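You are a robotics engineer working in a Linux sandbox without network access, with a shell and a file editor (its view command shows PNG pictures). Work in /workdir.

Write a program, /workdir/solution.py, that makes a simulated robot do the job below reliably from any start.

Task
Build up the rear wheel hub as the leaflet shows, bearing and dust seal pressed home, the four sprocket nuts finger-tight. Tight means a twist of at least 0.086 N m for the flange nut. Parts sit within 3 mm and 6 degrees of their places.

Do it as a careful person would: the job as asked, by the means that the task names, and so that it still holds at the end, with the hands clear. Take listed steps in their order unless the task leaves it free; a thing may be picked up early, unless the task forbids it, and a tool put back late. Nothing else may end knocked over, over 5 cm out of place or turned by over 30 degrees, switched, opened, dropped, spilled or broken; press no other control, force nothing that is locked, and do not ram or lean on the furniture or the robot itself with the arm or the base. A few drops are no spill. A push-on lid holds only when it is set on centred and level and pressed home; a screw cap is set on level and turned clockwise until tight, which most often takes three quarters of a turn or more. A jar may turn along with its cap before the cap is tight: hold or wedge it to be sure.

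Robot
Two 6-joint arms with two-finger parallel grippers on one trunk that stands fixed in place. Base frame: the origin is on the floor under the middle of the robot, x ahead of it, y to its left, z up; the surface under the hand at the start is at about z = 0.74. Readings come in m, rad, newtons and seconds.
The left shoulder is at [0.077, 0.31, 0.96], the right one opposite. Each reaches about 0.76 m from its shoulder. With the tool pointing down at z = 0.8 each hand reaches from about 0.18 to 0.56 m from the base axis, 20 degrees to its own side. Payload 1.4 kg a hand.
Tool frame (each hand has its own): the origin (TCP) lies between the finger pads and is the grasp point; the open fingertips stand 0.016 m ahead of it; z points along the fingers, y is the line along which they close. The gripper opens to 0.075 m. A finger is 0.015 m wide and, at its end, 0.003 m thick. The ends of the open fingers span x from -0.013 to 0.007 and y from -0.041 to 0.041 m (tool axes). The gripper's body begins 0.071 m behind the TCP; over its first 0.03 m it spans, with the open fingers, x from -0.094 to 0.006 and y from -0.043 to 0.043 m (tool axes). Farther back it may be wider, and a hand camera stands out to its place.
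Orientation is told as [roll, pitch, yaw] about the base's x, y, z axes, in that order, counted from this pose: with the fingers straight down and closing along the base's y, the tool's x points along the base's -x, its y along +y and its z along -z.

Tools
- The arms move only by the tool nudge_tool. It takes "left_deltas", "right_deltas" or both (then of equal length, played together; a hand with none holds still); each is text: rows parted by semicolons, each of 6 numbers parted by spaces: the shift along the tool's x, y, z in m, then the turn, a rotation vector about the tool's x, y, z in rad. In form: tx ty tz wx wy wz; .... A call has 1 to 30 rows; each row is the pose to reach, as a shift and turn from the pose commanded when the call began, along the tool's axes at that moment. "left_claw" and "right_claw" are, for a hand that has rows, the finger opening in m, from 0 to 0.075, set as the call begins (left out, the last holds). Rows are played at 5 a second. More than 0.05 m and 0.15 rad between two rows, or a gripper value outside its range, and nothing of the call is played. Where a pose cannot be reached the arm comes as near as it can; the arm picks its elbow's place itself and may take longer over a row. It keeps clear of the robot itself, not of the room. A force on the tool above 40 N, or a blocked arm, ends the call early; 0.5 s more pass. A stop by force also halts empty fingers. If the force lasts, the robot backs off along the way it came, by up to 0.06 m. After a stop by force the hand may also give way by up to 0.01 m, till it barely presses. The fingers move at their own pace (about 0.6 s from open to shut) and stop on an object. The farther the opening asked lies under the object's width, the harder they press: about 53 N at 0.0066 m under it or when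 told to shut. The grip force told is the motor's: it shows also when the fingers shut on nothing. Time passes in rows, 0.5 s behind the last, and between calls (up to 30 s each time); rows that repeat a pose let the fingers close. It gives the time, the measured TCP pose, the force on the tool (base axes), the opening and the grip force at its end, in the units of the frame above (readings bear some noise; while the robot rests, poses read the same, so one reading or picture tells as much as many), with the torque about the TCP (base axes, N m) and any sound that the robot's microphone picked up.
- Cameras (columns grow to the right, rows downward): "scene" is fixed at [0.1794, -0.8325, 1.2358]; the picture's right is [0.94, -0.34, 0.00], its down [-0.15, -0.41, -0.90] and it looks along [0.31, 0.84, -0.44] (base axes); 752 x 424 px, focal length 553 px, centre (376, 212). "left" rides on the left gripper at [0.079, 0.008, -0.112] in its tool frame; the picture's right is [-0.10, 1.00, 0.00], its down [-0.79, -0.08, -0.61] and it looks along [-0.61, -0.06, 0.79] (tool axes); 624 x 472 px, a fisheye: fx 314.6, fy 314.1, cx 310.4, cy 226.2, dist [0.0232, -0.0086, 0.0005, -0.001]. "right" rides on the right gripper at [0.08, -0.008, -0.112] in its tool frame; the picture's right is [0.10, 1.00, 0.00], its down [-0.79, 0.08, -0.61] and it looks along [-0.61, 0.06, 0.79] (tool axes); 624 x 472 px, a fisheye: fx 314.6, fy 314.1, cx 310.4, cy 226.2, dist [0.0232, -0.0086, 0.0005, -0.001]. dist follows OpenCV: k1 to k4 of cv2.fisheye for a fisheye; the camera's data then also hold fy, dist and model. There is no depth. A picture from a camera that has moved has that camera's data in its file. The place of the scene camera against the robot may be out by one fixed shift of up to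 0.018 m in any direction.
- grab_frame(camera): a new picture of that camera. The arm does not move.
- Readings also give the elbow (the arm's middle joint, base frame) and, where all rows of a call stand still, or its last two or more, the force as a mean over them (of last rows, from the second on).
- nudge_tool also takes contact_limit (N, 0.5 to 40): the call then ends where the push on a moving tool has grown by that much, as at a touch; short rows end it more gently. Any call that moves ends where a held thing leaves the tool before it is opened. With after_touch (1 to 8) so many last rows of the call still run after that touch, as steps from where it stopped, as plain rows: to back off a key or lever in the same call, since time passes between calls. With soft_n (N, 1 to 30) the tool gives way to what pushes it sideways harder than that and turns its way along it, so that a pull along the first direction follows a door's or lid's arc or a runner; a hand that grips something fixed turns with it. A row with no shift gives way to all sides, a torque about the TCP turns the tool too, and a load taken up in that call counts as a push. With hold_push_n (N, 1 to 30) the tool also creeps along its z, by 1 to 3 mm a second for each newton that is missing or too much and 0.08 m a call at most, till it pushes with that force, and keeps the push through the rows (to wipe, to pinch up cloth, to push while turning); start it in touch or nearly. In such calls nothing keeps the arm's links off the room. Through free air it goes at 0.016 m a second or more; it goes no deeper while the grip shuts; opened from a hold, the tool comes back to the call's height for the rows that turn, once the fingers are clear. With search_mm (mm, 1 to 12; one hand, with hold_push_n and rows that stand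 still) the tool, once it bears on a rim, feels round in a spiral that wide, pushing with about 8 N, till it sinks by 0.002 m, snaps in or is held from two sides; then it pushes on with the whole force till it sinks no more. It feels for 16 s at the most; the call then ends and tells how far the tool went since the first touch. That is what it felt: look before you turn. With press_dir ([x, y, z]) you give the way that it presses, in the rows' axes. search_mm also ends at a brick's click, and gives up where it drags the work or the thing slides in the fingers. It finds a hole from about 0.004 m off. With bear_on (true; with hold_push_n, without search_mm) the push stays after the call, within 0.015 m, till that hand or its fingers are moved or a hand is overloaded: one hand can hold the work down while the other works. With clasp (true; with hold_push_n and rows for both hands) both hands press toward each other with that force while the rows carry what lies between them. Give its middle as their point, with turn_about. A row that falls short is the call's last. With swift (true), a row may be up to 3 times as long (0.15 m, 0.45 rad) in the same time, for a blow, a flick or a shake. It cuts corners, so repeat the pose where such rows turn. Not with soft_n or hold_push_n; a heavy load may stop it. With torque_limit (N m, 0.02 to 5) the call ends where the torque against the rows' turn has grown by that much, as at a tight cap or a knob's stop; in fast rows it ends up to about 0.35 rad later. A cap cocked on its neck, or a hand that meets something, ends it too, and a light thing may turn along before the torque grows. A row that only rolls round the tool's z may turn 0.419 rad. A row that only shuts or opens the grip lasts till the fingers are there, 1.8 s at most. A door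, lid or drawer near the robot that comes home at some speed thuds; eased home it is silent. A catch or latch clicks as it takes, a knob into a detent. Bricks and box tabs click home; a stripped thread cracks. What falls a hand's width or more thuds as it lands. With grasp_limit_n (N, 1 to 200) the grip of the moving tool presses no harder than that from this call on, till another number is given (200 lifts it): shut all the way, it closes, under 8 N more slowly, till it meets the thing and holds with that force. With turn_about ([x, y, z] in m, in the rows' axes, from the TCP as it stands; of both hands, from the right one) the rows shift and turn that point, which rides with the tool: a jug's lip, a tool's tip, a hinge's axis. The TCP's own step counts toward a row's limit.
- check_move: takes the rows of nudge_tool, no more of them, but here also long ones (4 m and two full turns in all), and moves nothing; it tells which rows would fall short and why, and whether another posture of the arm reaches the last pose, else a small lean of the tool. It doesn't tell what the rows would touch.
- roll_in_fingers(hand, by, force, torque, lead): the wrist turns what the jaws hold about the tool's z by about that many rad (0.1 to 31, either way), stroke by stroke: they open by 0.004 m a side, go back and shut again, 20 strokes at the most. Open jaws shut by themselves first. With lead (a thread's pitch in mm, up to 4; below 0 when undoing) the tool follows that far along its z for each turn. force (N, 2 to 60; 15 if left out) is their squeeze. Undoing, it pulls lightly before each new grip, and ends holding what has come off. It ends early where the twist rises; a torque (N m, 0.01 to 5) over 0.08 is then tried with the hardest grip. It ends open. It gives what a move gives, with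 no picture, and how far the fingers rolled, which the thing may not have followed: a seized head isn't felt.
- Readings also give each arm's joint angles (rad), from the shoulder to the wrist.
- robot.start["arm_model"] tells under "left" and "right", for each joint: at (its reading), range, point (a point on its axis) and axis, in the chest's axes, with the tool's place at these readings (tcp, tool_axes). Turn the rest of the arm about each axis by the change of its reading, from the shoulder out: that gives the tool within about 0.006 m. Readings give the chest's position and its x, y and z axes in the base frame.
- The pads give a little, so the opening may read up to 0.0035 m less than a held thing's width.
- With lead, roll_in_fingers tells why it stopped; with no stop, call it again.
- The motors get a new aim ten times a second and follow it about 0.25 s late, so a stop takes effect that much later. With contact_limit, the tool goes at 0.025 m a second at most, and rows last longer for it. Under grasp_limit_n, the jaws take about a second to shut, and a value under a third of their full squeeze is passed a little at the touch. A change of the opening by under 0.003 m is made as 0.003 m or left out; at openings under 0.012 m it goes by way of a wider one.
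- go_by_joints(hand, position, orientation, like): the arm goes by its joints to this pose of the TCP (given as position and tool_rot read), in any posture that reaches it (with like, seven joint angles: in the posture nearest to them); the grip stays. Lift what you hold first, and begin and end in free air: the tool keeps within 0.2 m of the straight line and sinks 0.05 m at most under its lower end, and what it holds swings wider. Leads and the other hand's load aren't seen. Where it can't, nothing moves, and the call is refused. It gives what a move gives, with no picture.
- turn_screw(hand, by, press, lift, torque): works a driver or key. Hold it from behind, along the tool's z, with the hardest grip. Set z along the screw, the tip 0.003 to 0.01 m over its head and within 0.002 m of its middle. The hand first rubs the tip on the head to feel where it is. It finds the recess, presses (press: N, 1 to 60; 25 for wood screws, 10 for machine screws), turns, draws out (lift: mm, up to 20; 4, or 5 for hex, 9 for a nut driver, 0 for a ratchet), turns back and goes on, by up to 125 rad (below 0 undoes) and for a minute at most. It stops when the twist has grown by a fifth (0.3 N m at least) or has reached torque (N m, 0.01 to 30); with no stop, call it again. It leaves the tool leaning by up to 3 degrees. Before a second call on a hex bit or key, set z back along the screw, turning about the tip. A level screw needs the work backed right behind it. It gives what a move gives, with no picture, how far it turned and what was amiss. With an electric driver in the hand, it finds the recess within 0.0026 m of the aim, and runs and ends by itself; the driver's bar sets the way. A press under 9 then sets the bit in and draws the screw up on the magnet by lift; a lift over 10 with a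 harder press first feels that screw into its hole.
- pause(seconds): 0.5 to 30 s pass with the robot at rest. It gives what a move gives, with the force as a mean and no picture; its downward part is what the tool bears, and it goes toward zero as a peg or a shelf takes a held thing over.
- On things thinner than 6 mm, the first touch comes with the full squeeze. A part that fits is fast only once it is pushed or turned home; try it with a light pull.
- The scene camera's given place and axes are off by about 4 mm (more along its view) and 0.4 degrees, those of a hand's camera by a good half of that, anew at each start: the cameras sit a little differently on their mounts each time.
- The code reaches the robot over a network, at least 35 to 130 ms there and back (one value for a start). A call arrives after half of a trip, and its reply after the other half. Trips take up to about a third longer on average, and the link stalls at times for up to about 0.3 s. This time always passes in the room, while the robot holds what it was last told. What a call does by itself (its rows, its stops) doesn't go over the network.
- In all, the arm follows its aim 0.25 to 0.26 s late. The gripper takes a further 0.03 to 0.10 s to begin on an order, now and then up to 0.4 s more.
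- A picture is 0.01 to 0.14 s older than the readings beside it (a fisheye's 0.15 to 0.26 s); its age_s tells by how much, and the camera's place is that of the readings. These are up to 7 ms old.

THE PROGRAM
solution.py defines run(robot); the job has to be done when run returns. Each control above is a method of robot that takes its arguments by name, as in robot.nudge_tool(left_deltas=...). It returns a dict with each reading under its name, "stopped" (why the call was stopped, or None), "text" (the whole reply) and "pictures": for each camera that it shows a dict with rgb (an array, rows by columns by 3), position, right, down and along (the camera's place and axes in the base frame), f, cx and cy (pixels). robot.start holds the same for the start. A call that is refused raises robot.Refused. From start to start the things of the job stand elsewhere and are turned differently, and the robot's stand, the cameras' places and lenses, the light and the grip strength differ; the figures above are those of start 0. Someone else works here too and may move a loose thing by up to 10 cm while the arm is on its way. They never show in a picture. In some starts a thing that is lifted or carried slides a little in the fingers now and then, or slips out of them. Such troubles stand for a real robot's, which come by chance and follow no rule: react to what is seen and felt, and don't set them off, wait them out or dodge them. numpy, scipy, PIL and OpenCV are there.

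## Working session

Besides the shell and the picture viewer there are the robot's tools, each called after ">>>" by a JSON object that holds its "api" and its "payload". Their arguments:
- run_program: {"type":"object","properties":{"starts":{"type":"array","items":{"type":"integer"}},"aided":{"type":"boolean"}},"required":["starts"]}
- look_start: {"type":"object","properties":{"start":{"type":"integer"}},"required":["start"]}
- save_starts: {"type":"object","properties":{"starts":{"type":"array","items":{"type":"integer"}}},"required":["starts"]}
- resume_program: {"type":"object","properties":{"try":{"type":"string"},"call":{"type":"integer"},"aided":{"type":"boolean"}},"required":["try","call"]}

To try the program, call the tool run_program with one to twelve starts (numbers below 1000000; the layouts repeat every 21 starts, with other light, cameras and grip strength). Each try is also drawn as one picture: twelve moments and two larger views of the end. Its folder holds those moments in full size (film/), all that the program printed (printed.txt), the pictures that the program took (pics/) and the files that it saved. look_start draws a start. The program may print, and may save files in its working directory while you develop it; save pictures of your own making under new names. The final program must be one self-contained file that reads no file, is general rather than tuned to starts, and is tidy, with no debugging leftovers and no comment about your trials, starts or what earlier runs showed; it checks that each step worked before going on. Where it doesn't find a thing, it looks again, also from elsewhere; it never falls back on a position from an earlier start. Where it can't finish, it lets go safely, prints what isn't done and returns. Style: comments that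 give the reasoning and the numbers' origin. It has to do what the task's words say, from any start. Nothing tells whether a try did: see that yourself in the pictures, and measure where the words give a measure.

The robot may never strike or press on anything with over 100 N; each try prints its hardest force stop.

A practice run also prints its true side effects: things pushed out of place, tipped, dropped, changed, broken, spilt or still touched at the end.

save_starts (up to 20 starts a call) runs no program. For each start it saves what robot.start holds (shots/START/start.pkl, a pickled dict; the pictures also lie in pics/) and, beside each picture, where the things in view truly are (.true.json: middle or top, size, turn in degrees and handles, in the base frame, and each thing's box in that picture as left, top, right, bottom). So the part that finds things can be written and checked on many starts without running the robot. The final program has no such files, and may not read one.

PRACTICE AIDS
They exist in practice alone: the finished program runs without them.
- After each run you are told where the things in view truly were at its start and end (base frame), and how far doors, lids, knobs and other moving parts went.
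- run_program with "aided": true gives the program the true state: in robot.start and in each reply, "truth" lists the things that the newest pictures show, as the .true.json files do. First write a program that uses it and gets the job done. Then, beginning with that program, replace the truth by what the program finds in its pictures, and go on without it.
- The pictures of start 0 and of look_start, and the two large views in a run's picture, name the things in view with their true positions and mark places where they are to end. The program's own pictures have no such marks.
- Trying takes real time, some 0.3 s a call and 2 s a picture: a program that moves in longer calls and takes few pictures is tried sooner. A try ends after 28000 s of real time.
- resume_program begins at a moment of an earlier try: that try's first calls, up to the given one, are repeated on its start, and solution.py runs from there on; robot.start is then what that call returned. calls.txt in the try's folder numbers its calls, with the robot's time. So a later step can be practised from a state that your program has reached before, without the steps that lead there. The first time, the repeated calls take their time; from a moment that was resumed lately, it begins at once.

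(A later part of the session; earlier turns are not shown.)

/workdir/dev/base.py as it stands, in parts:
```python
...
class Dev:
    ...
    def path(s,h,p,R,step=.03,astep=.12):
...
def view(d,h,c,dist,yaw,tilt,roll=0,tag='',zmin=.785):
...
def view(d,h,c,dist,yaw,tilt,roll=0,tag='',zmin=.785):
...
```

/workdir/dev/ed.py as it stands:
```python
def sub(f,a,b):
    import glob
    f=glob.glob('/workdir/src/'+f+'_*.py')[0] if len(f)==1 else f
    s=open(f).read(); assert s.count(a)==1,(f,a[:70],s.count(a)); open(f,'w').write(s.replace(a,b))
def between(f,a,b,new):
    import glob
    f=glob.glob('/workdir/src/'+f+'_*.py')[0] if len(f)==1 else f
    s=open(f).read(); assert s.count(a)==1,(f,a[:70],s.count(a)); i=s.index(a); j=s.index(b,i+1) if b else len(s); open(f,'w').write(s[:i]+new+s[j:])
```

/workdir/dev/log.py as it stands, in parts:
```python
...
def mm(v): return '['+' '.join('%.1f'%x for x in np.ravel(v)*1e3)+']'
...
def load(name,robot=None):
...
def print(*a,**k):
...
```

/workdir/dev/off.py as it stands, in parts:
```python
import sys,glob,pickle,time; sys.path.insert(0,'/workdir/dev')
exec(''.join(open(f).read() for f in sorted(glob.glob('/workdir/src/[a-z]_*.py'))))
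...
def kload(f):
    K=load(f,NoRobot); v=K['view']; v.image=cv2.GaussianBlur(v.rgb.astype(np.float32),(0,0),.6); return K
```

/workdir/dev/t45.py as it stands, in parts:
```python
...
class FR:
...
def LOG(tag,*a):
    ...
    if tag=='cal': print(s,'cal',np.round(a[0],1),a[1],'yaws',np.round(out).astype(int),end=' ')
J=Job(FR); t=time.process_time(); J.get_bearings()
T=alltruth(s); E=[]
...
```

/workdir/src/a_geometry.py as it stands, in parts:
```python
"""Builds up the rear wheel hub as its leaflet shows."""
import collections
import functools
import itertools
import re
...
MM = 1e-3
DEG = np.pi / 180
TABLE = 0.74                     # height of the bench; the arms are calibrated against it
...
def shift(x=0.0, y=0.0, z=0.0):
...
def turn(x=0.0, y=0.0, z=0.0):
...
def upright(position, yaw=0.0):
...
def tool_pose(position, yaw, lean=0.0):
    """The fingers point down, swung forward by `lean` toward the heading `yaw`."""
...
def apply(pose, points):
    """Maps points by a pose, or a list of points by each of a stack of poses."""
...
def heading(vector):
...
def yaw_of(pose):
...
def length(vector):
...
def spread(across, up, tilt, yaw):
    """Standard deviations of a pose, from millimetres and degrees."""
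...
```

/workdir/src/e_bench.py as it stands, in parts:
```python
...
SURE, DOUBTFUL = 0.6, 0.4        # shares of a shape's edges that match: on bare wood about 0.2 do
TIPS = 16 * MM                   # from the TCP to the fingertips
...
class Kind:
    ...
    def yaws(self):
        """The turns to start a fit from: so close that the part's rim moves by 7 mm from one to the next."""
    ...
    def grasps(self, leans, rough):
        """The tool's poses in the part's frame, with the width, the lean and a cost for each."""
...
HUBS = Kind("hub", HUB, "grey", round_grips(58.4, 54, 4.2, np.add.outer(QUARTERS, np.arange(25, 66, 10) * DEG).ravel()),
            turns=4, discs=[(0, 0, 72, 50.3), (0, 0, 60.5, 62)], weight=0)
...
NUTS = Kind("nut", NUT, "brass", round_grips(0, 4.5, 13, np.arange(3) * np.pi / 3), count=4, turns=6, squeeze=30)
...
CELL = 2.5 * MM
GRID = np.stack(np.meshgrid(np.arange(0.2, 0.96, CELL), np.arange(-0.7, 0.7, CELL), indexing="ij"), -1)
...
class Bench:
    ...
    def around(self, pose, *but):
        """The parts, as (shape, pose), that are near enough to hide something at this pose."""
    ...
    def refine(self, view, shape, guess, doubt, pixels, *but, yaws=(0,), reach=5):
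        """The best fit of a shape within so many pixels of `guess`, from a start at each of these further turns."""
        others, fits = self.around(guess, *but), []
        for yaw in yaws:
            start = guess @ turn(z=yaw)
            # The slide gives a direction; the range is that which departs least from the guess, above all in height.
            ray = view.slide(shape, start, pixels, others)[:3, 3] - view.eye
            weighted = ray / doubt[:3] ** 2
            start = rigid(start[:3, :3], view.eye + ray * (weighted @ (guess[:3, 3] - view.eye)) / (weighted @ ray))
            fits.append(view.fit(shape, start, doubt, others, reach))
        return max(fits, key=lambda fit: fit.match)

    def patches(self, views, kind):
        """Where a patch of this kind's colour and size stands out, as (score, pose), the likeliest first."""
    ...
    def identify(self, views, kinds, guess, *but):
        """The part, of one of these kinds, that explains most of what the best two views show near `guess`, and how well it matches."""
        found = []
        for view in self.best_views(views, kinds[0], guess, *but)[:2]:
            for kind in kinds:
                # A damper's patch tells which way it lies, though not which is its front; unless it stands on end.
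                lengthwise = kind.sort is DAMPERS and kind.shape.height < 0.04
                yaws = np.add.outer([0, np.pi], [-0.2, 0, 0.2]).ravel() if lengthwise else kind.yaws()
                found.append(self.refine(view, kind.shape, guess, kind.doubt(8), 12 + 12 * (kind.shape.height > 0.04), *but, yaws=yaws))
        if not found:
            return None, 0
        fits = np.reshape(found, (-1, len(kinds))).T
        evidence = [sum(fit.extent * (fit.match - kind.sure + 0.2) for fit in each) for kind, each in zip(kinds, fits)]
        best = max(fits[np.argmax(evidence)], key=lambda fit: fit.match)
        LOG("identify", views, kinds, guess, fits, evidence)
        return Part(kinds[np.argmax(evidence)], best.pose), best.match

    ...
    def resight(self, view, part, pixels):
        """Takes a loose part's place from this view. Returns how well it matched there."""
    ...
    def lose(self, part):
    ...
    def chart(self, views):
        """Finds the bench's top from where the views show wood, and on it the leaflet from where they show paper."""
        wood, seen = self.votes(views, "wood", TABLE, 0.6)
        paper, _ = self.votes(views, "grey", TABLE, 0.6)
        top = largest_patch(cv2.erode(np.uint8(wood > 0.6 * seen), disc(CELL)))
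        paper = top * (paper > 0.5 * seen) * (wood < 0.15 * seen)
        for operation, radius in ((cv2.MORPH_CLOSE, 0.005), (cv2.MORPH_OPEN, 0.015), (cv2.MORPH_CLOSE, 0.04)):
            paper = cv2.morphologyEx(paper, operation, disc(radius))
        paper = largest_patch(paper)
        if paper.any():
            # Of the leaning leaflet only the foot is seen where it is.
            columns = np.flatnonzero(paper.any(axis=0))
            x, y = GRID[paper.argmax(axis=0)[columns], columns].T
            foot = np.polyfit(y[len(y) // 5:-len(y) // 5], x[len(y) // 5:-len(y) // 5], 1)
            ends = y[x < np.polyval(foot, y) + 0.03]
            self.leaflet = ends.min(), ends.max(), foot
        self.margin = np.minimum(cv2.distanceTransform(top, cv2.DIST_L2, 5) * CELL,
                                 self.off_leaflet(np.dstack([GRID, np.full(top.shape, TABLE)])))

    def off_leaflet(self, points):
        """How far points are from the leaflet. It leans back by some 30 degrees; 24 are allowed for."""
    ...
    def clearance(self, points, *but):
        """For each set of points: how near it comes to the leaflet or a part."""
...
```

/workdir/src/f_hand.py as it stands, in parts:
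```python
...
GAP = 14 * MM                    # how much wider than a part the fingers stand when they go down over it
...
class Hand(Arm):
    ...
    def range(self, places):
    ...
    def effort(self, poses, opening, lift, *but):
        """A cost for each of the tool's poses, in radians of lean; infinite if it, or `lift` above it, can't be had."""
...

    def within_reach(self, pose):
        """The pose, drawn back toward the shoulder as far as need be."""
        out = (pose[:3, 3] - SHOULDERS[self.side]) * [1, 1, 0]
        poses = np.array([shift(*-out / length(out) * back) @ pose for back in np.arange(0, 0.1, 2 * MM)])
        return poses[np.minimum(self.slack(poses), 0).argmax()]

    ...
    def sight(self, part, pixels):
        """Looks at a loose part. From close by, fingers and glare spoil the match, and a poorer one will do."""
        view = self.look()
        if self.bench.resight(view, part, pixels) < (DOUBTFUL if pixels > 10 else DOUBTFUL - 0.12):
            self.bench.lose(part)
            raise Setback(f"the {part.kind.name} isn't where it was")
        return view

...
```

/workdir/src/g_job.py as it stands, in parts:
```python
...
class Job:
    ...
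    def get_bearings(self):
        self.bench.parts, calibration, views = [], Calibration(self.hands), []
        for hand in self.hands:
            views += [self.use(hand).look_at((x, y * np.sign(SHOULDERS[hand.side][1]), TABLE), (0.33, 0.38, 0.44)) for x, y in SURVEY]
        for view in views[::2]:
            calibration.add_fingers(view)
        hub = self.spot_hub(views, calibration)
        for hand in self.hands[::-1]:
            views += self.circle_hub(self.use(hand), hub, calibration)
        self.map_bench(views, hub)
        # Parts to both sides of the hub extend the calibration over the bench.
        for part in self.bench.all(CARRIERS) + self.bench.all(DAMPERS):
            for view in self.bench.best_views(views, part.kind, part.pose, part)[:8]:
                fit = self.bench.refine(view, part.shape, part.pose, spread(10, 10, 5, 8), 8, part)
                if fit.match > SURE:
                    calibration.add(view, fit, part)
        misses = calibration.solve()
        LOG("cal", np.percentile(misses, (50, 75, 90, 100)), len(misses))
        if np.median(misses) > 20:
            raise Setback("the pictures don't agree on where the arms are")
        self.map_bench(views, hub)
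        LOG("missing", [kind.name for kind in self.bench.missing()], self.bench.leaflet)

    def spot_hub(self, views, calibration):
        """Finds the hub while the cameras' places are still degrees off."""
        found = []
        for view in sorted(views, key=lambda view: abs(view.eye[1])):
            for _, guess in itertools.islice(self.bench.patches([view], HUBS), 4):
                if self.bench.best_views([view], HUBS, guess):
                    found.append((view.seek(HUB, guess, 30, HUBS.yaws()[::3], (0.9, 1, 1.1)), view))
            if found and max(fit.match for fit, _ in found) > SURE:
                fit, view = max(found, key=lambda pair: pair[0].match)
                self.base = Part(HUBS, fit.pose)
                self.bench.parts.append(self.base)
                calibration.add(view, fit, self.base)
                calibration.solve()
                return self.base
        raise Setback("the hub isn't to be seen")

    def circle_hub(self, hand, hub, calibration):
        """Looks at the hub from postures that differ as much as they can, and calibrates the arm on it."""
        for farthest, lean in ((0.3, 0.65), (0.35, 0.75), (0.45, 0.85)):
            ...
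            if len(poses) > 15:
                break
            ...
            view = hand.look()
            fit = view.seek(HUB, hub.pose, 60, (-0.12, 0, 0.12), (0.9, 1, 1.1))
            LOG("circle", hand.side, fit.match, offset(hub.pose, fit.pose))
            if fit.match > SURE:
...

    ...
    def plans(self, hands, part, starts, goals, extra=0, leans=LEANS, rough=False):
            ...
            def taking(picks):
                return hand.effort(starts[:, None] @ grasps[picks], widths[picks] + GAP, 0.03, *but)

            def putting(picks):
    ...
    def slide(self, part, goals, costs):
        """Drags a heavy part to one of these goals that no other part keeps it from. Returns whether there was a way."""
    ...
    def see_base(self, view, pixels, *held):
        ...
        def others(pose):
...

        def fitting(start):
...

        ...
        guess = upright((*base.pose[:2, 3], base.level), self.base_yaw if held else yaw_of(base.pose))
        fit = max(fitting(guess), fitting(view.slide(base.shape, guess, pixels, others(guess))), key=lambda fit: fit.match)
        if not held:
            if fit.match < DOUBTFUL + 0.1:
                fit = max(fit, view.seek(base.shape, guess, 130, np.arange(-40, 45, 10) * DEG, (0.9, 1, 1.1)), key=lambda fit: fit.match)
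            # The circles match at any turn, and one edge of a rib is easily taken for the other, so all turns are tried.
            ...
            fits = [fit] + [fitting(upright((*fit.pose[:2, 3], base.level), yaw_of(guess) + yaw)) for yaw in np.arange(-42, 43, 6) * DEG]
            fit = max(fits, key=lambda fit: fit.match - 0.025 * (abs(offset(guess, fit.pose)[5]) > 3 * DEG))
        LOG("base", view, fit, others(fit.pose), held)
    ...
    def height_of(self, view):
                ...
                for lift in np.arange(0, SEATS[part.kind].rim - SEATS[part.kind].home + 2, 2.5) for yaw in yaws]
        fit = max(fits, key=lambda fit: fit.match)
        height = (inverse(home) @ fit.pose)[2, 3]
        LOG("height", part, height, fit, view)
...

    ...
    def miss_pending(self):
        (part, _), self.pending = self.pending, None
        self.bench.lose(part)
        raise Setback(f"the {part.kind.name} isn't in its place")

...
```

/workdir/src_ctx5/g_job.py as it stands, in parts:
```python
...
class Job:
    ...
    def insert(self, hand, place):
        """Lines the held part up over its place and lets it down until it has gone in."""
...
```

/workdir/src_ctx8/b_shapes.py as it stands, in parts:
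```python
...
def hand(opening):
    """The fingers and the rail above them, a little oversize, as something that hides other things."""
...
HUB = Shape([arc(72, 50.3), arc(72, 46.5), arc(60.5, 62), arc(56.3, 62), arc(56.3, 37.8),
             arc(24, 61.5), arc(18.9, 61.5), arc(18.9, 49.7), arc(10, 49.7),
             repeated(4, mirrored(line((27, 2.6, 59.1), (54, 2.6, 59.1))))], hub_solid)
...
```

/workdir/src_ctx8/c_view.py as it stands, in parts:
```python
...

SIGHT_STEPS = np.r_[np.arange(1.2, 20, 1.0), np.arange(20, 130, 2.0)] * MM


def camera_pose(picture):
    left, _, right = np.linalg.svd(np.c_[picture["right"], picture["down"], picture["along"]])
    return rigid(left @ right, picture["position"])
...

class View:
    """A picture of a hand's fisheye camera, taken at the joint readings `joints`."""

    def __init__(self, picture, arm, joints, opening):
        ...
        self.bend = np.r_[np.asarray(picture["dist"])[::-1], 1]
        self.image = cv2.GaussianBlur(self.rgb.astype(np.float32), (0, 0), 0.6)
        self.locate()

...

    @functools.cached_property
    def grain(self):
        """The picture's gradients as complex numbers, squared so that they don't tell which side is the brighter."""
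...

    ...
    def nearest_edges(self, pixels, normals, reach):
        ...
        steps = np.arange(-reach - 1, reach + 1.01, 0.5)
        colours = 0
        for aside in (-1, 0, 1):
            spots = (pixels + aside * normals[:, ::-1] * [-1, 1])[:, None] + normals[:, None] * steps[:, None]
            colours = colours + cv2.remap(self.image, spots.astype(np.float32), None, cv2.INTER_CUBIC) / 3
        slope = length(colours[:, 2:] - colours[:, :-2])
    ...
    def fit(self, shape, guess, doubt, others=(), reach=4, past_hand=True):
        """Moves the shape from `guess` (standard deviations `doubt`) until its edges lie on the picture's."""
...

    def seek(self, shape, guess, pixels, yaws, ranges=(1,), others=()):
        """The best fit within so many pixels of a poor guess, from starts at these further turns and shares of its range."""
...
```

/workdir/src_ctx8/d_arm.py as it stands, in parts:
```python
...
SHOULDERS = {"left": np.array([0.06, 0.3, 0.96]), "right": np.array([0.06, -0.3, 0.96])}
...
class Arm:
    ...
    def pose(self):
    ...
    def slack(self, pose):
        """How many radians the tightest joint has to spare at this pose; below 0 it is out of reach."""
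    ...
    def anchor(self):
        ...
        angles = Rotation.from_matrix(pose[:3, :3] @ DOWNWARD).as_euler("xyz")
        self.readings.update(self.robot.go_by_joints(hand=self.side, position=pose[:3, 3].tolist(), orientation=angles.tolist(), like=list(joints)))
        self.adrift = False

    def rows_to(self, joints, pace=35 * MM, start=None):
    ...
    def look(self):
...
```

```bash
cd /workdir; cat > /tmp/e4.py <<'EOF'
import sys; sys.path.insert(0,'/workdir/dev')
from ed import *
between('c','    def seek(self',None,'''    def seek(self, shape, guess, pixels):
        """The best fit of the hub or the carrier within so many pixels of a guess that is poor in range, tilt and turn."""
        doubt = spread(20, 20, 4, 6)
        starts = [shift(*(guess[:3, 3] - self.eye) * share) @ guess for share in (-0.1, 0, 0.1)]
        rough = best_fit(self.fit(shape, self.slide(shape, start, pixels), doubt, reach=9) for start in starts)
        return best_fit(self.fit(shape, rough.pose @ turn(z=yaw), doubt, reach=5) for yaw in QUARTER_TURN)
''')
sub('c','''SIGHT_STEPS = np.r_[np.arange(1.2, 20, 1.0), np.arange(20, 130, 2.0)] * MM
''','''SIGHT_STEPS = np.r_[np.arange(1.2, 20, 1.0), np.arange(20, 130, 2.0)] * MM
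# The circles of hub and carrier match at any turn, and one edge of a rib is easily taken for the other. So a fit
# is started at each of these turns.
QUARTER_TURN = np.arange(-42, 43, 6) * DEG
''')
sub('c','''class View:''','''def best_fit(fits):
    return max(fits, key=lambda fit: fit.match)


def recent(method):
    """A property that is kept only for the last few views, to save memory."""
    return property(functools.lru_cache(maxsize=4)(method))


class View:''')
sub('c','''        self.image = cv2.GaussianBlur(self.rgb.astype(np.float32), (0, 0), 0.6)
''','')
sub('c','''    @functools.cached_property
    def grain(self):''','''    @recent
    def image(self):
        return cv2.GaussianBlur(self.rgb.astype(np.float32), (0, 0), 0.6)

    @recent
    def grain(self):''')
sub('c','''        colours = 0
        for aside''','''        image, colours = self.image, 0
        for aside''')
sub('c','cv2.remap(self.image, spots','cv2.remap(image, spots')
sub('e','        return max(fits, key=lambda fit: fit.match)\n\n    def patches','        return best_fit(fits)\n\n    def patches')
sub('e','best = max(fits[np.argmax(evidence)], key=lambda fit: fit.match)','best = best_fit(fits[np.argmax(evidence)])')
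sub('g','view.seek(HUB, guess, 30, HUBS.yaws()[::3], (0.9, 1, 1.1))','view.seek(HUB, guess, 30)')
sub('g','view.seek(HUB, hub.pose, 60, (-0.12, 0, 0.12), (0.9, 1, 1.1))','view.seek(HUB, hub.pose, 60)')
sub('g','fit = max(fitting(guess), fitting(view.slide(base.shape, guess, pixels, others(guess))), key=lambda fit: fit.match)','fit = best_fit(map(fitting, (guess, view.slide(base.shape, guess, pixels, others(guess)))))')
between('g','                fit = max(fit, view.seek(base.shape','            fit = max(fits, key=lambda fit: fit.match - 0.025','''                fit = best_fit([fit, view.seek(base.shape, guess, 130)])
            fits = [fit] + [fitting(upright((*fit.pose[:2, 3], base.level), yaw_of(guess) + yaw)) for yaw in QUARTER_TURN]
            # Ribs or studs that match add at least 0.05; where they are covered, the turn is let be.
''')
sub('g','''        fit = max(fits, key=lambda fit: fit.match)
        height''','''        fit = best_fit(fits)
        height''')
sub('g','''        if np.median(misses) > 20:''','''        # With six values each, sightings that agree have squared misses of up to some 20.
        if np.percentile(misses, 85) > 50:''')
sub('d','''        self.readings.update(self.robot.go_by_joints(hand=self.side, position=pose[:3, 3].tolist(), orientation=angles.tolist(), like=list(joints)))
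        self.adrift = False
''','''        # If the pose is refused, the arm stays adrift and this is tried again at the next one.
        with contextlib.suppress(self.robot.Refused):
            self.readings.update(self.robot.go_by_joints(hand=self.side, position=pose[:3, 3].tolist(), orientation=angles.tolist(), like=list(joints)))
            self.adrift = False
''')
sub('a','import collections\n','import collections\nimport contextlib\n')
sub('e','''        self.margin = np.minimum(cv2.distanceTransform(top, cv2.DIST_L2, 5) * CELL,
                                 self.off_leaflet(np.dstack([GRID, np.full(top.shape, TABLE)])))
''','''        # No finger reaches 0.8 m from its shoulder.
        reached = np.max([0.8 - length(GRID - shoulder[:2]) for shoulder in SHOULDERS.values()], axis=0)
        self.margin = np.min([cv2.distanceTransform(top, cv2.DIST_L2, 5) * CELL, reached,
                              self.off_leaflet(np.dstack([GRID, np.full(top.shape, TABLE)]))], axis=0)
''')
sub('/workdir/dev/off.py',"K=load(f,NoRobot); v=K['view']; v.image=cv2.GaussianBlur(v.rgb.astype(np.float32),(0,0),.6); return K","return load(f,NoRobot)")
sub('/workdir/dev/t45.py',"J=Job(FR);","import off; off.LOG=LOG\nJ=Job(FR);")
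EOF
python /tmp/e4.py; cd dev; export OMP_NUM_THREADS=1; for s in 24 26 27 28 29 30 32 33 34 36 37 38; do echo 041_start$s; done | xargs -P 2 -n 1 python t45.py 2>&1 | cut -c1-260
```

```text
24 cal [ 3.3  6.7 10.5 17.3] 76 yaws [0 0 0 0 0 0 0 0 0 0 0 0 0 0 0 0] hub yaw err -0.0 mean [-7.5 -1.7] max dev 4.1 missing [] cpu 50 MB 264
26 cal [ 5.2  9.1 13.1 20.3] 78 yaws [0 0 0 0 0 0 0 0 1 0 0 0 0 0 0 0] hub yaw err -0.2 mean [5.9 6.3] max dev 8.9 missing ['collar'] cpu 52 MB 261
27 cal [ 4.5  8.2 13.6 26.7] 78 yaws [ 0  0  0  0  0  0  0  0 -1  0  0  0  0  0  0  0] hub yaw err 0.1 mean [-18.5 1.7] max dev 4.5 missing [] cpu 47 MB 261
28 cal [ 5.1  9.6 11.8 18.1] 78 yaws [0 0 0 0 0 0 0 0 4 0 0 0 0 0 0 0] hub yaw err -0.5 mean [5.9 2.0] max dev 5.4 missing ['nut'] cpu 48 MB 262
29 cal [ 7.6 12.7 16.6 19.8] 78 yaws [ 0  0  0  0  0  0  0  0 -1  0  0  0  0  0  0  0] hub yaw err 0.0 mean [-3.5 -0.3] max dev 4.2 missing ['bearing', 'nut'] cpu 52 MB 262
30 cal [ 5.2  8.6 11.5 18.5] 78 yaws [2 0 0 0 0 0 0 0 0 0 0 0 0 0 0 0] hub yaw err 1.0 mean [-3.6 -1.7] max dev 4.3 missing ['nut'] cpu 50 MB 260
33 cal [ 3.8  7.8 12.2 24.7] 78 yaws [0 0 0 0 0 0 0 0 5 0 0 0 0 0 0 0] hub yaw err -0.3 mean [1.2 6.9] max dev 6.3 missing [] cpu 46 MB 261
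32 cal [ 5.   9.2 12.4 28.8] 78 yaws [1 0 0 0 0 0 0 0 0 0 0 0 0 0 0 0] hub yaw err -0.6 mean [-3.9 -0.9] max dev 5.3 missing [] cpu 49 MB 260
34 cal [ 4.4  8.  11.9 35.6] 78 yaws [-1  0  0  0  0  0  0  0  1  0  0  0  0  0  0  0] hub yaw err -1.4 mean [-0.7 8.6] max dev 9.1 missing [] cpu 45 MB 260
36 cal [ 3.5  6.5  9.4 51.1] 78 yaws [0 0 0 0 0 0 0 0 0 0 0 0 0 0 0 0] hub yaw err -0.3 mean [1.3 1.5] max dev 7.0 missing [] cpu 47 MB 260
38 cal [ 4.1  6.5 10.6 15.2] 78 yaws [3 0 0 0 0 0 0 0 0 0 0 0 0 0 0 0] hub yaw err 0.4 mean [-0.1 0.9] max dev 4.6 missing [] cpu 48 MB 260
37 cal [ 4.2  7.8 12.2 26.9] 78 yaws [0 0 0 0 0 0 0 0 0 0 0 0 0 0 0 0] hub yaw err -1.1 mean [-12.1 11.1] max dev 10.9 missing [] cpu 53 MB 265
```

```bash
cd /workdir; echo ---32; grep -vE 'patch|circle|gauge|stroke|lag' runs/041_start32/log.txt | grep -E -B4 -A2 "collar isn" | cut -c1-200 | head -60; echo ---34;  grep -vE 'patch|circle|stroke|lag|miss ' runs/041_start34/log.txt | grep -E -B5 -A3 "Setback" | cut -c1-170 | head -70
```

```text
---32
#893 t1863 CHECKPOINT 15
#894 t1866 fetch collar right lean 0.14 cost 0.15 [424.9 36.7] -> [380.2 -61.1]
#901 t1883 sight collar m 0.48 moved [-0.8 1.2 0.1 0.0 0.0 -0.0] z 0.1
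#903 t1885 sight collar m 0.24 moved [0.0 0.0 0.1 0.0 0.0 0.0] z 0.1
#903 t1885 >> Setback: the collar isn't where it was
#908 t1897 identify collar [427.5 32.5] -> 0 [51. 18.] [0.68, 0.42] TRUE ('[-5.5 2.5 0.0]', 0, 'h22')
#908 t1897 find collar [0.424 0.038] []
#908 t1897 fetch collar right lean 0.14 cost 0.16 [424.8 36.2] -> [379.1 -61.4]
#914 t1913 sight collar m 0.44 moved [0.2 1.4 -0.3 0.0 0.0 -0.1] z -0.3
#916 t1915 sight collar m 0.20 moved [0.0 0.0 -0.3 0.0 0.0 -0.0] z -0.3
#916 t1915 >> Setback: the collar isn't where it was
#921 t1928 identify collar [700.0 100.0] -> 1 [-20.  37.] [0.23, 0.67] TRUE ('[-278.0 -65.0 0.0]', 0, 'h22')
#921 t1928 identify collar [427.5 32.5] -> 0 [50.  9.] [0.67, 0.37] TRUE ('[-5.5 2.5 0.0]', 0, 'h22')
#921 t1928 find collar [0.425 0.038] []
#921 t1928 fetch collar right lean 0.14 cost 0.16 [424.7 36.0] -> [379.5 -61.6]
#928 t1944 sight collar m 0.42 moved [0.7 2.5 0.0 0.0 0.0 0.0] z 0.0
#930 t1946 sight collar m 0.24 moved [0.0 0.0 0.0 0.0 0.0 0.0] z 0.0
#930 t1946 >> Setback: the collar isn't where it was
#935 t1958 identify collar [427.5 35.0] -> 0 [52. 17.] [0.68, 0.42] TRUE ('[-5.5 0.0 0.0]', 0, 'h22')
#935 t1958 find collar [0.425 0.038] []
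#935 t1958 fetch collar right lean 0.14 cost 0.16 [424.6 36.5] -> [379.4 -61.8]
#941 t1974 sight collar m 0.42 moved [0.6 1.5 -0.2 0.0 0.0 0.0] z -0.2
#943 t1976 sight collar m 0.27 moved [0.0 0.0 -0.2 0.0 0.0 0.0] z -0.2
#943 t1976 >> Setback: the collar isn't where it was
#948 t1988 identify collar [427.5 32.5] -> 0 [44. 21.] [0.64, 0.44] TRUE ('[-5.5 2.5 0.0]', 0, 'h22')
#948 t1988 find collar [0.425 0.038] []
#948 t1988 fetch collar right lean 0.14 cost 0.16 [424.7 36.1] -> [379.4 -61.6]
#955 t2004 sight collar m 0.54 moved [0.2 1.9 -0.0 0.0 0.0 0.0] z -0.0
#957 t2006 sight collar m 0.23 moved [0.0 0.0 -0.0 0.0 0.0 0.0] z -0.0
#957 t2006 >> Setback: the collar isn't where it was
#962 t2018 identify collar [427.5 35.0] -> 0 [59. 22.] [0.72, 0.45] TRUE ('[-5.5 0.0 0.0]', 0, 'h22')
#962 t2018 find collar [0.425 0.038] []
---34
#95 t204 drag hub left lean 0.84 cost 0.92 [673.0 15.1] -> [460.1 -205.0]
#100 t214 sight hub m 0.69 moved [-2.9 -1.0 -0.3 0.0 0.0 -0.0] z -0.3
#102 t217 sight hub m 0.63 moved [1.3 2.2 1.8 0.0 0.0 -0.0] z 1.8
#106 t221 grip w4.3 m 0.62 off [-2.6 2.0 -0.7 0.0 -0.1 2.5]
#113 t239 sight hub m 0.32 moved [0.0 0.0 2.2 -0.3 -0.0 -0.0] z 2.2
#113 t239 >> Setback: the hub isn't where it was
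#119 t252 find hub [ 0.458 -0.208] []
#119 t252 site [ 0.46  -0.175] 4.597 [ 0.46  -0.206]
#119 t252 drag hub right lean 0.00 cost 0.02 [460.5 -205.6] -> [459.9 -168.0]
--
#544 t884 >> Done: carrier
#544 t884 CHECKPOINT 9
#545 t887 drag sprocket right lean 0.70 cost 2.16 [703.0 -186.3] -> [560.0 -500.0]
#555 t901 grip w47.9 m 0.87 off [-0.5 0.5 1.0 -0.1 -0.2 0.1]
#556 t905   said: stopped in row 13 (right hand): the held thing left the tool; the commanded pose is now the measured one
#556 t905 >> Setback: the sprocket slipped out of the fingers
#562 t913 find sprocket [ 0.665 -0.271] []
#562 t913 drag sprocket right lean 0.56 cost 1.97 [675.4 -226.5] -> [560.0 -500.0]
#571 t925 grip w46.1 m 0.85 off [-1.1 0.4 -0.8 -0.1 0.2 1.9]
--
#886 t1783 CHECKPOINT 13
#887 t1786 fetch nut right lean 0.00 cost 0.19 [458.9 -73.1] -> [491.4 -203.4]
#894 t1798 sight nut m 0.51 moved [0.5 1.2 0.2 0.0 0.0 -0.8] z 0.2
#896 t1801 sight nut m 0.30 moved [0.0 0.0 0.2 0.0 0.0 0.0] z 0.2
#898 t1803 sight nut m 0.00 moved [0.0 0.0 0.2 0.0 0.0 0.0] z 0.2
#898 t1803 >> Setback: the nut isn't where it was
#902 t1809 identify nut [457.5 -75.0] -> 0 [42. 29. 10.] [0.73, 0.62, 0.48] TRUE ('[1.5 10.0 0.0]', 0, 'h12')
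#902 t1809 find nut [ 0.459 -0.072] []
#902 t1809 fetch nut right lean 0.00 cost 0.18 [458.9 -74.5] -> [491.0 -206.5]
#908 t1821 sight nut m 0.56 moved [0.7 2.4 0.2 0.0 0.0 -1.1] z 0.2
#910 t1824 sight nut m 0.00 moved [0.0 0.0 0.2 0.0 0.0 0.0] z 0.2
#910 t1824 >> Setback: the nut isn't where it was
#914 t1830 identify nut [457.5 -75.0] -> 0 [41. 35. 13.] [0.72, 0.64, 0.51] TRUE ('[1.5 10.0 0.0]', 0, 'h12')
#914 t1830 find nut [ 0.46  -0.072] []
#914 t1830 fetch nut right lean 0.00 cost 0.18 [459.3 -74.1] -> [491.2 -205.4]
```

```bash
cd /workdir; D=runs/041_start32; E=runs/041_start34; python mont.py v/m.png 4 1 $D/d/0899_sight.jpg $D/d/0901_sight.jpg $D/d/0903_sight.jpg $D/d/0916_sight.jpg $E/d/0892_sight.jpg $E/d/0894_sight.jpg $E/d/0896_sight.jpg $E/d/0113_sight.jpg; python mont.py v/m2.png 3 0.8 $D/pics/903_right.png $E/pics/896_right.png $E/pics/898_right.png; ls $D/d | tail -22 | tr '\n' ' '
```

```text
0928_sight.jpg 0930_sight.jpg 0935_identify34.jpg 0941_sight.jpg 0943_sight.jpg 0948_identify32.jpg 0955_sight.jpg 0957_sight.jpg 0962_identify34.jpg 0967_sight.jpg 0969_sight.jpg 0971_sight.jpg 0973_grip.jpg 0977_gauge.jpg 0979_gauge.jpg 0982_gauge.jpg 0984_gauge.jpg 0986_gauge.jpg 0988_gauge.jpg 0991_gauge.jpg 0991_held.jpg 0997_height.jpg [ WARN:0@0.007] global loadsave.cpp:275 findDecoder imread_('runs/041_start32/d/0899_sight.jpg'): can't open/read file: check file path/integrity
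Traceback (most recent call last):
  File "/workdir/mont.py", line 6, in <module>
    im=cv2.imread(f); im=cv2.resize(im,None,fx=sc,fy=sc,interpolation=cv2.INTER_AREA if sc<1 else cv2.INTER_CUBIC)
                         ~~~~~~~~~~^^^^^^^^^^^^^^^^^^^^^^^^^^^^^^^^^^^^^^^^^^^^^^^^^^^^^^^^^^^^^^^^^^^^^^^^^^^^^^^
cv2.error: OpenCV(4.12.0) /io/opencv/modules/imgproc/src/resize.cpp:4208: error: (-215:Assertion failed) !ssize.empty() in function 'resize'

[ WARN:0@0.007] global loadsave.cpp:275 findDecoder imread_('runs/041_start32/pics/903_right.png'): can't open/read file: check file path/integrity
Traceback (most recent call last):
  File "/workdir/mont.py", line 6, in <module>
    im=cv2.imread(f); im=cv2.resize(im,None,fx=sc,fy=sc,interpolation=cv2.INTER_AREA if sc<1 else cv2.INTER_CUBIC)
                         ~~~~~~~~~~^^^^^^^^^^^^^^^^^^^^^^^^^^^^^^^^^^^^^^^^^^^^^^^^^^^^^^^^^^^^^^^^^^^^^^^^^^^^^^^
cv2.error: OpenCV(4.12.0) /io/opencv/modules/imgproc/src/resize.cpp:4208: error: (-215:Assertion failed) !ssize.empty() in function 'resize'
```

View /workdir/v/m.png

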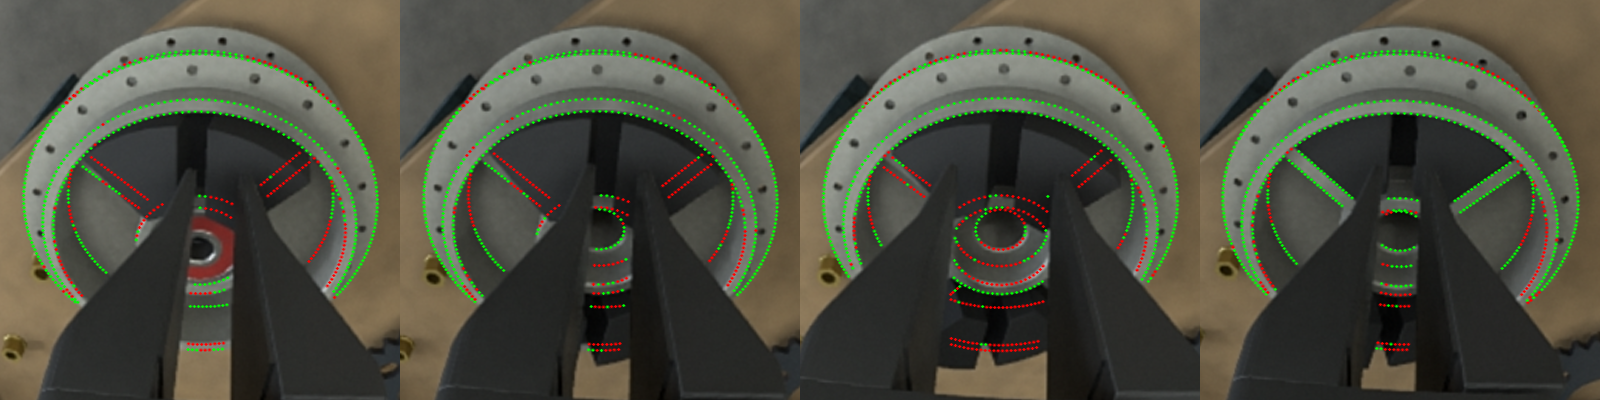

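```bash
cd /workdir; D=runs/041_start32; E=runs/041_start34; python mont.py v/m.png 4 1 $D/d/0901_sight.jpg $D/d/0903_sight.jpg $D/d/0916_sight.jpg $D/d/0969_sight.jpg $E/d/0894_sight.jpg $E/d/0896_sight.jpg $E/d/0898_sight.jpg $E/d/0113_sight.jpg; ls $D/pics | wc -l; ls $D/pics | tail -4
```

```text
564
993_right.json
993_right.png
998_left.json
998_left.png
```

View /workdir/v/m.png

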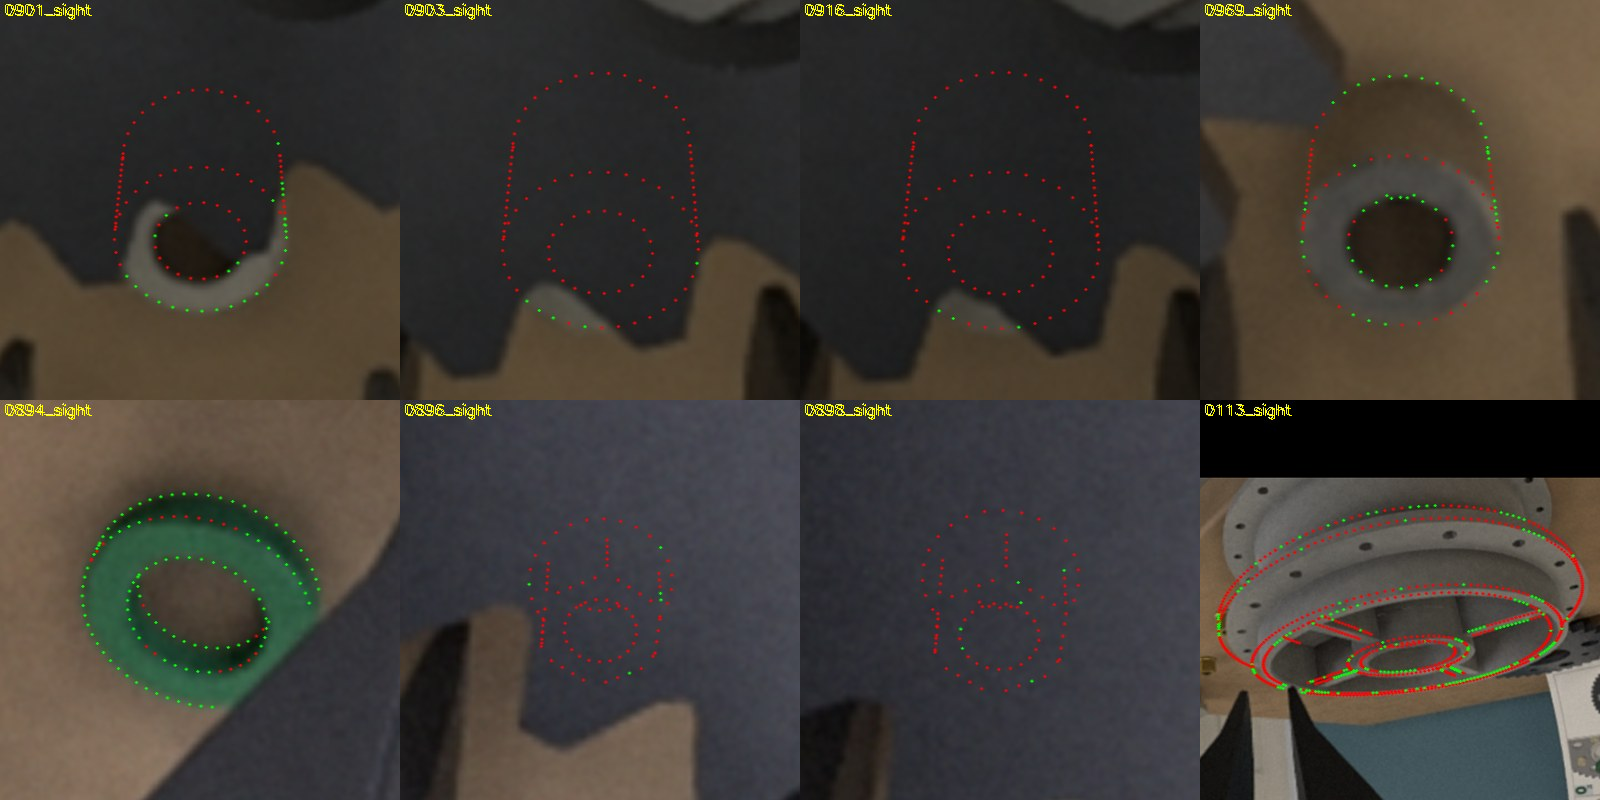

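```bash
cd /workdir; cat > /tmp/e5.py <<'EOF'
import sys; sys.path.insert(0,'/workdir/dev')
from ed import *
sub('f','''    def within_reach(self, pose):''','''    def blinded(self, poses, *but):
        """Whether, at each of the tool's poses, a part stands between the camera and the fingertips."""
        sight = np.linspace((0, 0, TIPS), self.given_mount[:3, 3], 8)[2:-1]
        return self.bench.clearance(apply(poses, sight), *but) < 0.01

    def within_reach(self, pose):''')
between('f','        view = self.look()\n        if self.bench.resight(view, part, pixels)','            self.bench.lose(part)','''        view = self.look()
        hidden = view.hidden(apply(part.pose, part.shape.points), self.bench.around(part.pose, part)).mean() > 0.4
        if not hidden and self.bench.resight(view, part, pixels) < (DOUBTFUL if pixels > 10 else DOUBTFUL - 0.12):
''')
sub('f','"""Looks at a loose part. From close by,','"""Looks at a loose part, unless others hide it. From close by,')
sub('g','''                return hand.effort(starts[:, None] @ grasps[picks], widths[picks] + GAP, 0.03, *but)
''','''                poses = starts[:, None] @ grasps[picks]
                return hand.effort(poses, widths[picks] + GAP, 0.03, *but) + 0.4 * hand.blinded(poses, *but)
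''')
EOF
python /tmp/e5.py; grep -vE 'patch|circle|stroke|lag|gauge|press|tips|height|CHECK|held|grip' runs/041_start24/log.txt | awk '/Done: carrier/{f=1} f' | cut -c1-170 | head -90
```

```text
#548 t887 >> Done: carrier
#549 t890 drag sprocket right lean 0.56 cost 2.44 [668.5 -240.2] -> [600.0 -460.0]
#557 t901 miss [0.2 -0.3 -3.1 -0.1 -0.2 -0.1]
#559 t903 miss [-0.7 0.9 -3.6 -0.2 0.2 -0.2]
#561 t905 miss [-0.5 1.6 -3.8 0.1 -0.0 0.1]
#563 t907 miss [1.2 -0.2 -2.7 -0.2 -0.5 -0.1]
#566 t912 >> Setback: the sprocket slipped out of the fingers
#572 t919 find sprocket [ 0.664 -0.268] []
#572 t919 ferry nut right lean 0.00 cost 0.45 [540.6 -349.8] -> [420.0 -320.0]
#579 t931 miss [0.6 0.8 1.7 0.1 -0.1 1.5]
#581 t933 miss [0.8 0.5 1.6 -0.0 -0.1 -1.6]
#583 t935 miss [0.4 0.6 0.3 0.1 -0.3 3.7]
#594 t953 drag sprocket right lean 0.49 cost 1.30 [668.4 -234.3] -> [520.0 -420.0]
#602 t964 miss [0.3 0.5 -0.8 -0.0 0.1 -0.0]
#611 t981 sight sprocket m 0.49 moved [0.4 0.2 -2.2 -3.0 -1.0 -0.4] z 3.1
#611 t981 fetch sprocket right lean 0.00 cost 0.25 [519.1 -421.0] -> [459.0 -179.0]
#618 t992 sight sprocket m 0.54 moved [-0.8 1.1 -1.0 -1.2 -0.1 0.1] z 2.1
#620 t994 sight sprocket m 0.53 moved [0.0 0.4 0.0 -0.3 -0.2 0.5] z 2.2
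#622 t996 sight sprocket m 0.52 moved [-0.3 -0.1 0.3 1.1 0.9 0.8] z 2.5
#622 t996 miss [0.3 -0.5 0.2 1.4 1.0 0.9]
#690 t1081 >> Setback: the sprocket doesn't go in
#704 t1102 find sprocket [ 0.52  -0.462] []
#704 t1102 fetch sprocket right lean 0.00 cost 0.25 [521.6 -461.7] -> [459.8 -179.8]
#714 t1117 miss [-1.2 0.3 0.5 -0.1 0.1 0.2]
#734 t1143 >> Done: sprocket
#735 t1146 fetch nut right lean 0.00 cost 0.09 [420.8 -319.6] -> [423.9 -151.1]
#746 t1160 miss [0.5 0.0 1.0 0.2 -0.4 -0.2]
#757 t1175 touch -0.9184
#813 t1389   said: stopped in row 6 (right hand): the torque grew by the amount asked; the commanded pose is now the measured one
#823 t1399 >> Done: nut 1
#824 t1402 fetch nut right lean 0.00 cost 0.15 [534.2 -247.0] -> [493.7 -207.6]
#831 t1413 sight nut m 0.46 moved [-15.0 -5.6 -0.2 0.0 0.0 -3.5] z -0.2
#833 t1415 sight nut m 0.00 moved [0.0 0.0 -0.2 0.0 0.0 0.0] z -0.2
#833 t1415 >> Setback: the nut isn't where it was
#837 t1420 identify nut [532.5 -247.5] -> 0 [46. 36.  6.] [0.77, 0.65, 0.45] TRUE ('[-4.5 0.5 0.0]', 0, 'h12')
#837 t1420 find nut [ 0.519 -0.253] []
#837 t1420 fetch nut right lean 0.00 cost 0.11 [533.5 -247.2] -> [493.5 -210.1]
#843 t1430 sight nut m 0.45 moved [3.7 2.4 -0.3 0.0 0.0 20.9] z -0.3
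#845 t1432 sight nut m 0.68 moved [-3.7 -2.8 -0.4 0.0 0.0 -20.2] z -0.4
#847 t1435 sight nut m 0.00 moved [0.0 0.0 -0.4 0.0 0.0 0.0] z -0.4
#847 t1435 >> Setback: the nut isn't where it was
#851 t1440 identify nut [535.0 -247.5] -> 0 [42. 36. 11.] [0.74, 0.7, 0.49] TRUE ('[-7.0 0.5 0.0]', 0, 'h12')
#851 t1440 find nut [ 0.533 -0.248] []
#851 t1440 fetch nut right lean 0.00 cost 0.26 [533.9 -247.1] -> [493.5 -208.1]
#858 t1451 sight nut m 0.59 moved [0.7 -0.9 0.2 0.0 0.0 15.6] z 0.2
#860 t1453 sight nut m 0.46 moved [0.4 0.8 0.3 0.0 0.0 4.8] z 0.3
#860 t1453 miss [-0.3 1.8 -0.8 -0.0 -0.0 4.9]
#862 t1455 sight nut m 0.54 moved [0.0 0.4 0.1 0.0 0.0 -4.8] z 0.1
#862 t1455 miss [-1.1 0.7 -2.5 0.3 0.0 -5.1]
#864 t1458 sight nut m 0.34 moved [0.0 0.0 0.1 0.0 0.0 0.0] z 0.1
#864 t1458 miss [0.6 -0.1 2.1 0.0 -0.1 -0.1]
#866 t1460 sight nut m 0.41 moved [-0.5 -1.3 -0.4 0.0 0.0 4.1] z -0.4
#866 t1460 miss [-2.3 -1.1 -2.2 0.1 0.4 4.2]
#877 t1475 touch -2.87
#907 t1534   base m 0.76 [0.7 0.9 2.1 0.0 -0.0 1.3]
#943 t1698   said: stopped in row 6 (right hand): the torque grew by the amount asked; the commanded pose is now the measured one
#954 t1709 >> Done: nut 2
#955 t1712 fetch nut right lean 0.00 cost 0.36 [469.0 19.0] -> [430.6 -213.4]
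#966 t1728 miss [-0.1 0.6 -0.9 -0.1 -0.2 0.5]
#977 t1745 touch -2.294
#1030 t1946   said: stopped in row 20 (right hand): the torque grew by the amount asked; the commanded pose is now the measured one
#1039 t1958 >> Done: nut 3
#1042 t1965 ferry collar left lean 0.91 cost 1.61 [751.0 252.0] -> [460.0 -20.0]
#1045 t1972 sight collar m 0.60 moved [0.5 2.4 0.1 0.0 0.0 -3.8] z 0.1
#1047 t1974 sight collar m 0.54 moved [-1.0 -0.3 1.3 0.0 0.0 -1.4] z 1.3
#1049 t1976 sight collar m 0.45 moved [0.6 0.4 1.5 0.0 0.0 2.8] z 1.5
#1049 t1976 miss [-0.3 0.7 0.3 0.1 -0.2 2.8]
#1060 t1996 ferry collar right lean 0.00 cost 0.52 [465.2 -22.7] -> [420.0 -20.0]
#1069 t2013 miss [-0.9 0.4 -0.1 -0.1 0.1 -0.0]
#1082 t2036 ferry seal left lean 0.00 cost 0.71 [446.4 209.2] -> [460.0 60.0]
#1089 t2047 miss [-0.3 0.1 -1.9 0.1 0.2 0.1]
#1091 t2049 miss [-0.4 0.3 -0.2 -0.1 0.1 -0.3]
#1102 t2068 ferry seal left lean 0.00 cost 0.68 [463.4 60.2] -> [500.0 -0.0]
#1110 t2077 miss [-1.2 0.1 -1.0 0.1 -0.0 0.0]
#1121 t2096 ferry seal right lean 0.00 cost 0.76 [505.1 -0.1] -> [480.0 -40.0]
#1130 t2114 miss [-1.3 -0.6 -2.6 -0.3 0.1 0.3]
#1132 t2116 miss [0.7 -0.4 0.4 -0.0 0.0 -0.3]
#1145 t2140 ferry seal right lean 0.00 cost 0.70 [481.4 -40.2] -> [500.0 -0.0]
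#1148 t2148 sight collar m 0.59 moved [1.2 -0.2 -0.3 0.0 0.0 -0.6] z -0.3
#1152 t2152 miss [0.1 0.7 2.0 0.2 0.0 0.2]
#1154 t2154 miss [0.5 0.0 -0.1 -0.1 -0.0 -0.2]
#1167 t2179 ferry seal left lean 0.00 cost 0.76 [500.4 0.6] -> [460.0 60.0]
#1170 t2186 sight collar m 0.48 moved [-1.2 0.1 -0.3 0.0 0.0 0.7] z -0.3
#1174 t2191 miss [-1.3 0.9 -2.3 -0.1 0.3 -0.1]
#1176 t2193 miss [0.1 1.1 0.2 0.2 -0.0 -0.0]
#1187 t2212 >> Setback: no way to bring the nut
#1188 t2213 ferry seal left lean 0.00 cost 0.68 [461.8 60.2] -> [500.0 -0.0]
#1196 t2223 miss [-0.5 -0.0 -2.0 0.1 0.2 -0.1]
#1198 t2225 miss [-0.3 -0.8 -0.8 -0.0 0.1 0.1]
#1209 t2244 ferry seal left lean 0.00 cost 0.76 [502.9 1.4] -> [460.0 60.0]
```

```bash
cd /workdir/dev; grep -l rake ../runs/0[34]*/log.txt; grep -c . /dev/null; grep -h CHECKPOINT ../runs/041_start24/log.txt | tail -3; cat > t46.py <<'EOF'
from off import *
S=load('/workdir/runs/041_start24/ck13.pkl',NoRobot); J=S['job']; B=J.bench; h=J.hands[0]
for p in B.parts: print(p.kind.name,mm(p.pose[:3,3]),p.fitted)
part=[p for p in B.parts if p.kind is NUTS and not p.fitted][0]
print('range',h.range(part.pose[:2,3]),'errors',np.round(h.errors[:6]/DEG,1),mm(h.errors[9:12]),'leaflet',B.leaflet, B.off_leaflet(part.pose[:3,3]))
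ahead = heading(part.pose[:3, 3] - SHOULDERS[h.side])
for out in (12,8,4,0,-4):
  for side in (-1,1):
    r=[]
    for lean in np.arange(.8,1.5,.1):
        P=shift(*part.pose[:3,3])@upright((0,0,0),ahead)@tool_pose((out*MM,0,part.shape.height),0,lean)@turn(z=side*np.pi/2)@shift(y=side*3*MM,z=-TIPS)
        r.append('%.2f/%.2f/%.0f'%(h.slack(P),h.slack(shift(z=.02)@P),1e3*h.clearance(P[None],0.,part)[0]))
    print(out,side,*r)
EOF
python t46.py
```

```text
0
#823 t1399 CHECKPOINT 11
#954 t1709 CHECKPOINT 12
#1039 t1958 CHECKPOINT 13
seal [446.4 209.2 741.5] False
collar [751.0 252.0 739.3] False
nut [771.1 66.4 740.1] False
hub [459.4 -179.1 740.1] True
tube [459.3 -179.1 787.6] True
bearing [459.6 -179.2 790.1] True
damper [435.3 -207.7 778.1] True
damper [488.1 -203.2 778.1] True
damper [430.8 -154.8 778.0] True
damper [483.6 -150.3 778.0] True
carrier [459.8 -178.9 785.7] True
sprocket [459.8 -178.8 810.2] True
nut [425.2 -149.8 817.7] True
nut [493.7 -208.1 816.8] True
nut [430.1 -213.4 817.3] True
range 0.7519472905774021 errors [-0.3  0.9 -0.7 -2.5 -1.3  1.5] [-3.5 0.1 13.3] leaflet (np.float64(-0.182500000000011), np.float64(0.2449999999999799), array([0.012, 0.811])) 0.03341338883498972
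12 -1 -0.37/-0.37/24 -0.37/-0.37/23 -0.37/-0.37/15 -0.37/-0.37/6 -0.37/-0.37/-2 -0.37/-0.31/-10 -0.37/-0.37/-17
12 1 -0.37/-0.37/24 -0.37/-0.37/23 -0.37/-0.37/15 -0.37/-0.37/6 -0.37/-0.37/-2 -0.37/-0.30/-10 -0.37/-0.37/-17
8 -1 -0.37/-0.37/28 -0.37/-0.37/23 -0.37/-0.37/15 -0.37/-0.37/6 -0.37/-0.22/-2 -0.37/-0.12/-10 -0.37/-0.16/-17
8 1 -0.37/-0.37/28 -0.37/-0.37/23 -0.37/-0.37/15 -0.37/-0.37/6 -0.37/-0.21/-2 -0.37/-0.11/-10 -0.37/-0.15/-17
4 -1 -0.37/-0.37/31 -0.37/-0.37/23 -0.37/-0.37/15 -0.37/-0.37/6 -0.25/-0.08/-2 -0.17/-0.02/-10 -0.31/-0.05/-17
4 1 -0.37/-0.37/31 -0.37/-0.37/23 -0.37/-0.37/15 -0.37/-0.37/6 -0.24/-0.08/-2 -0.17/-0.02/-10 -0.29/-0.04/-17
0 -1 -0.37/-0.37/31 -0.37/-0.37/23 -0.37/-0.37/15 -0.37/-0.15/6 -0.10/0.01/-2 -0.06/0.06/-10 -0.12/0.03/-17
0 1 -0.37/-0.37/31 -0.37/-0.37/23 -0.37/-0.37/15 -0.37/-0.15/6 -0.09/0.01/-2 -0.05/0.06/-10 -0.12/0.04/-17
-4 -1 -0.37/-0.37/31 -0.37/-0.37/23 -0.37/-0.37/15 -0.14/-0.04/6 -0.00/0.08/-2 0.03/0.12/-10 -0.02/0.10/-17
-4 1 -0.37/-0.37/31 -0.37/-0.37/23 -0.37/-0.37/15 -0.14/-0.04/6 0.00/0.09/-2 0.03/0.13/-10 -0.02/0.10/-17
```

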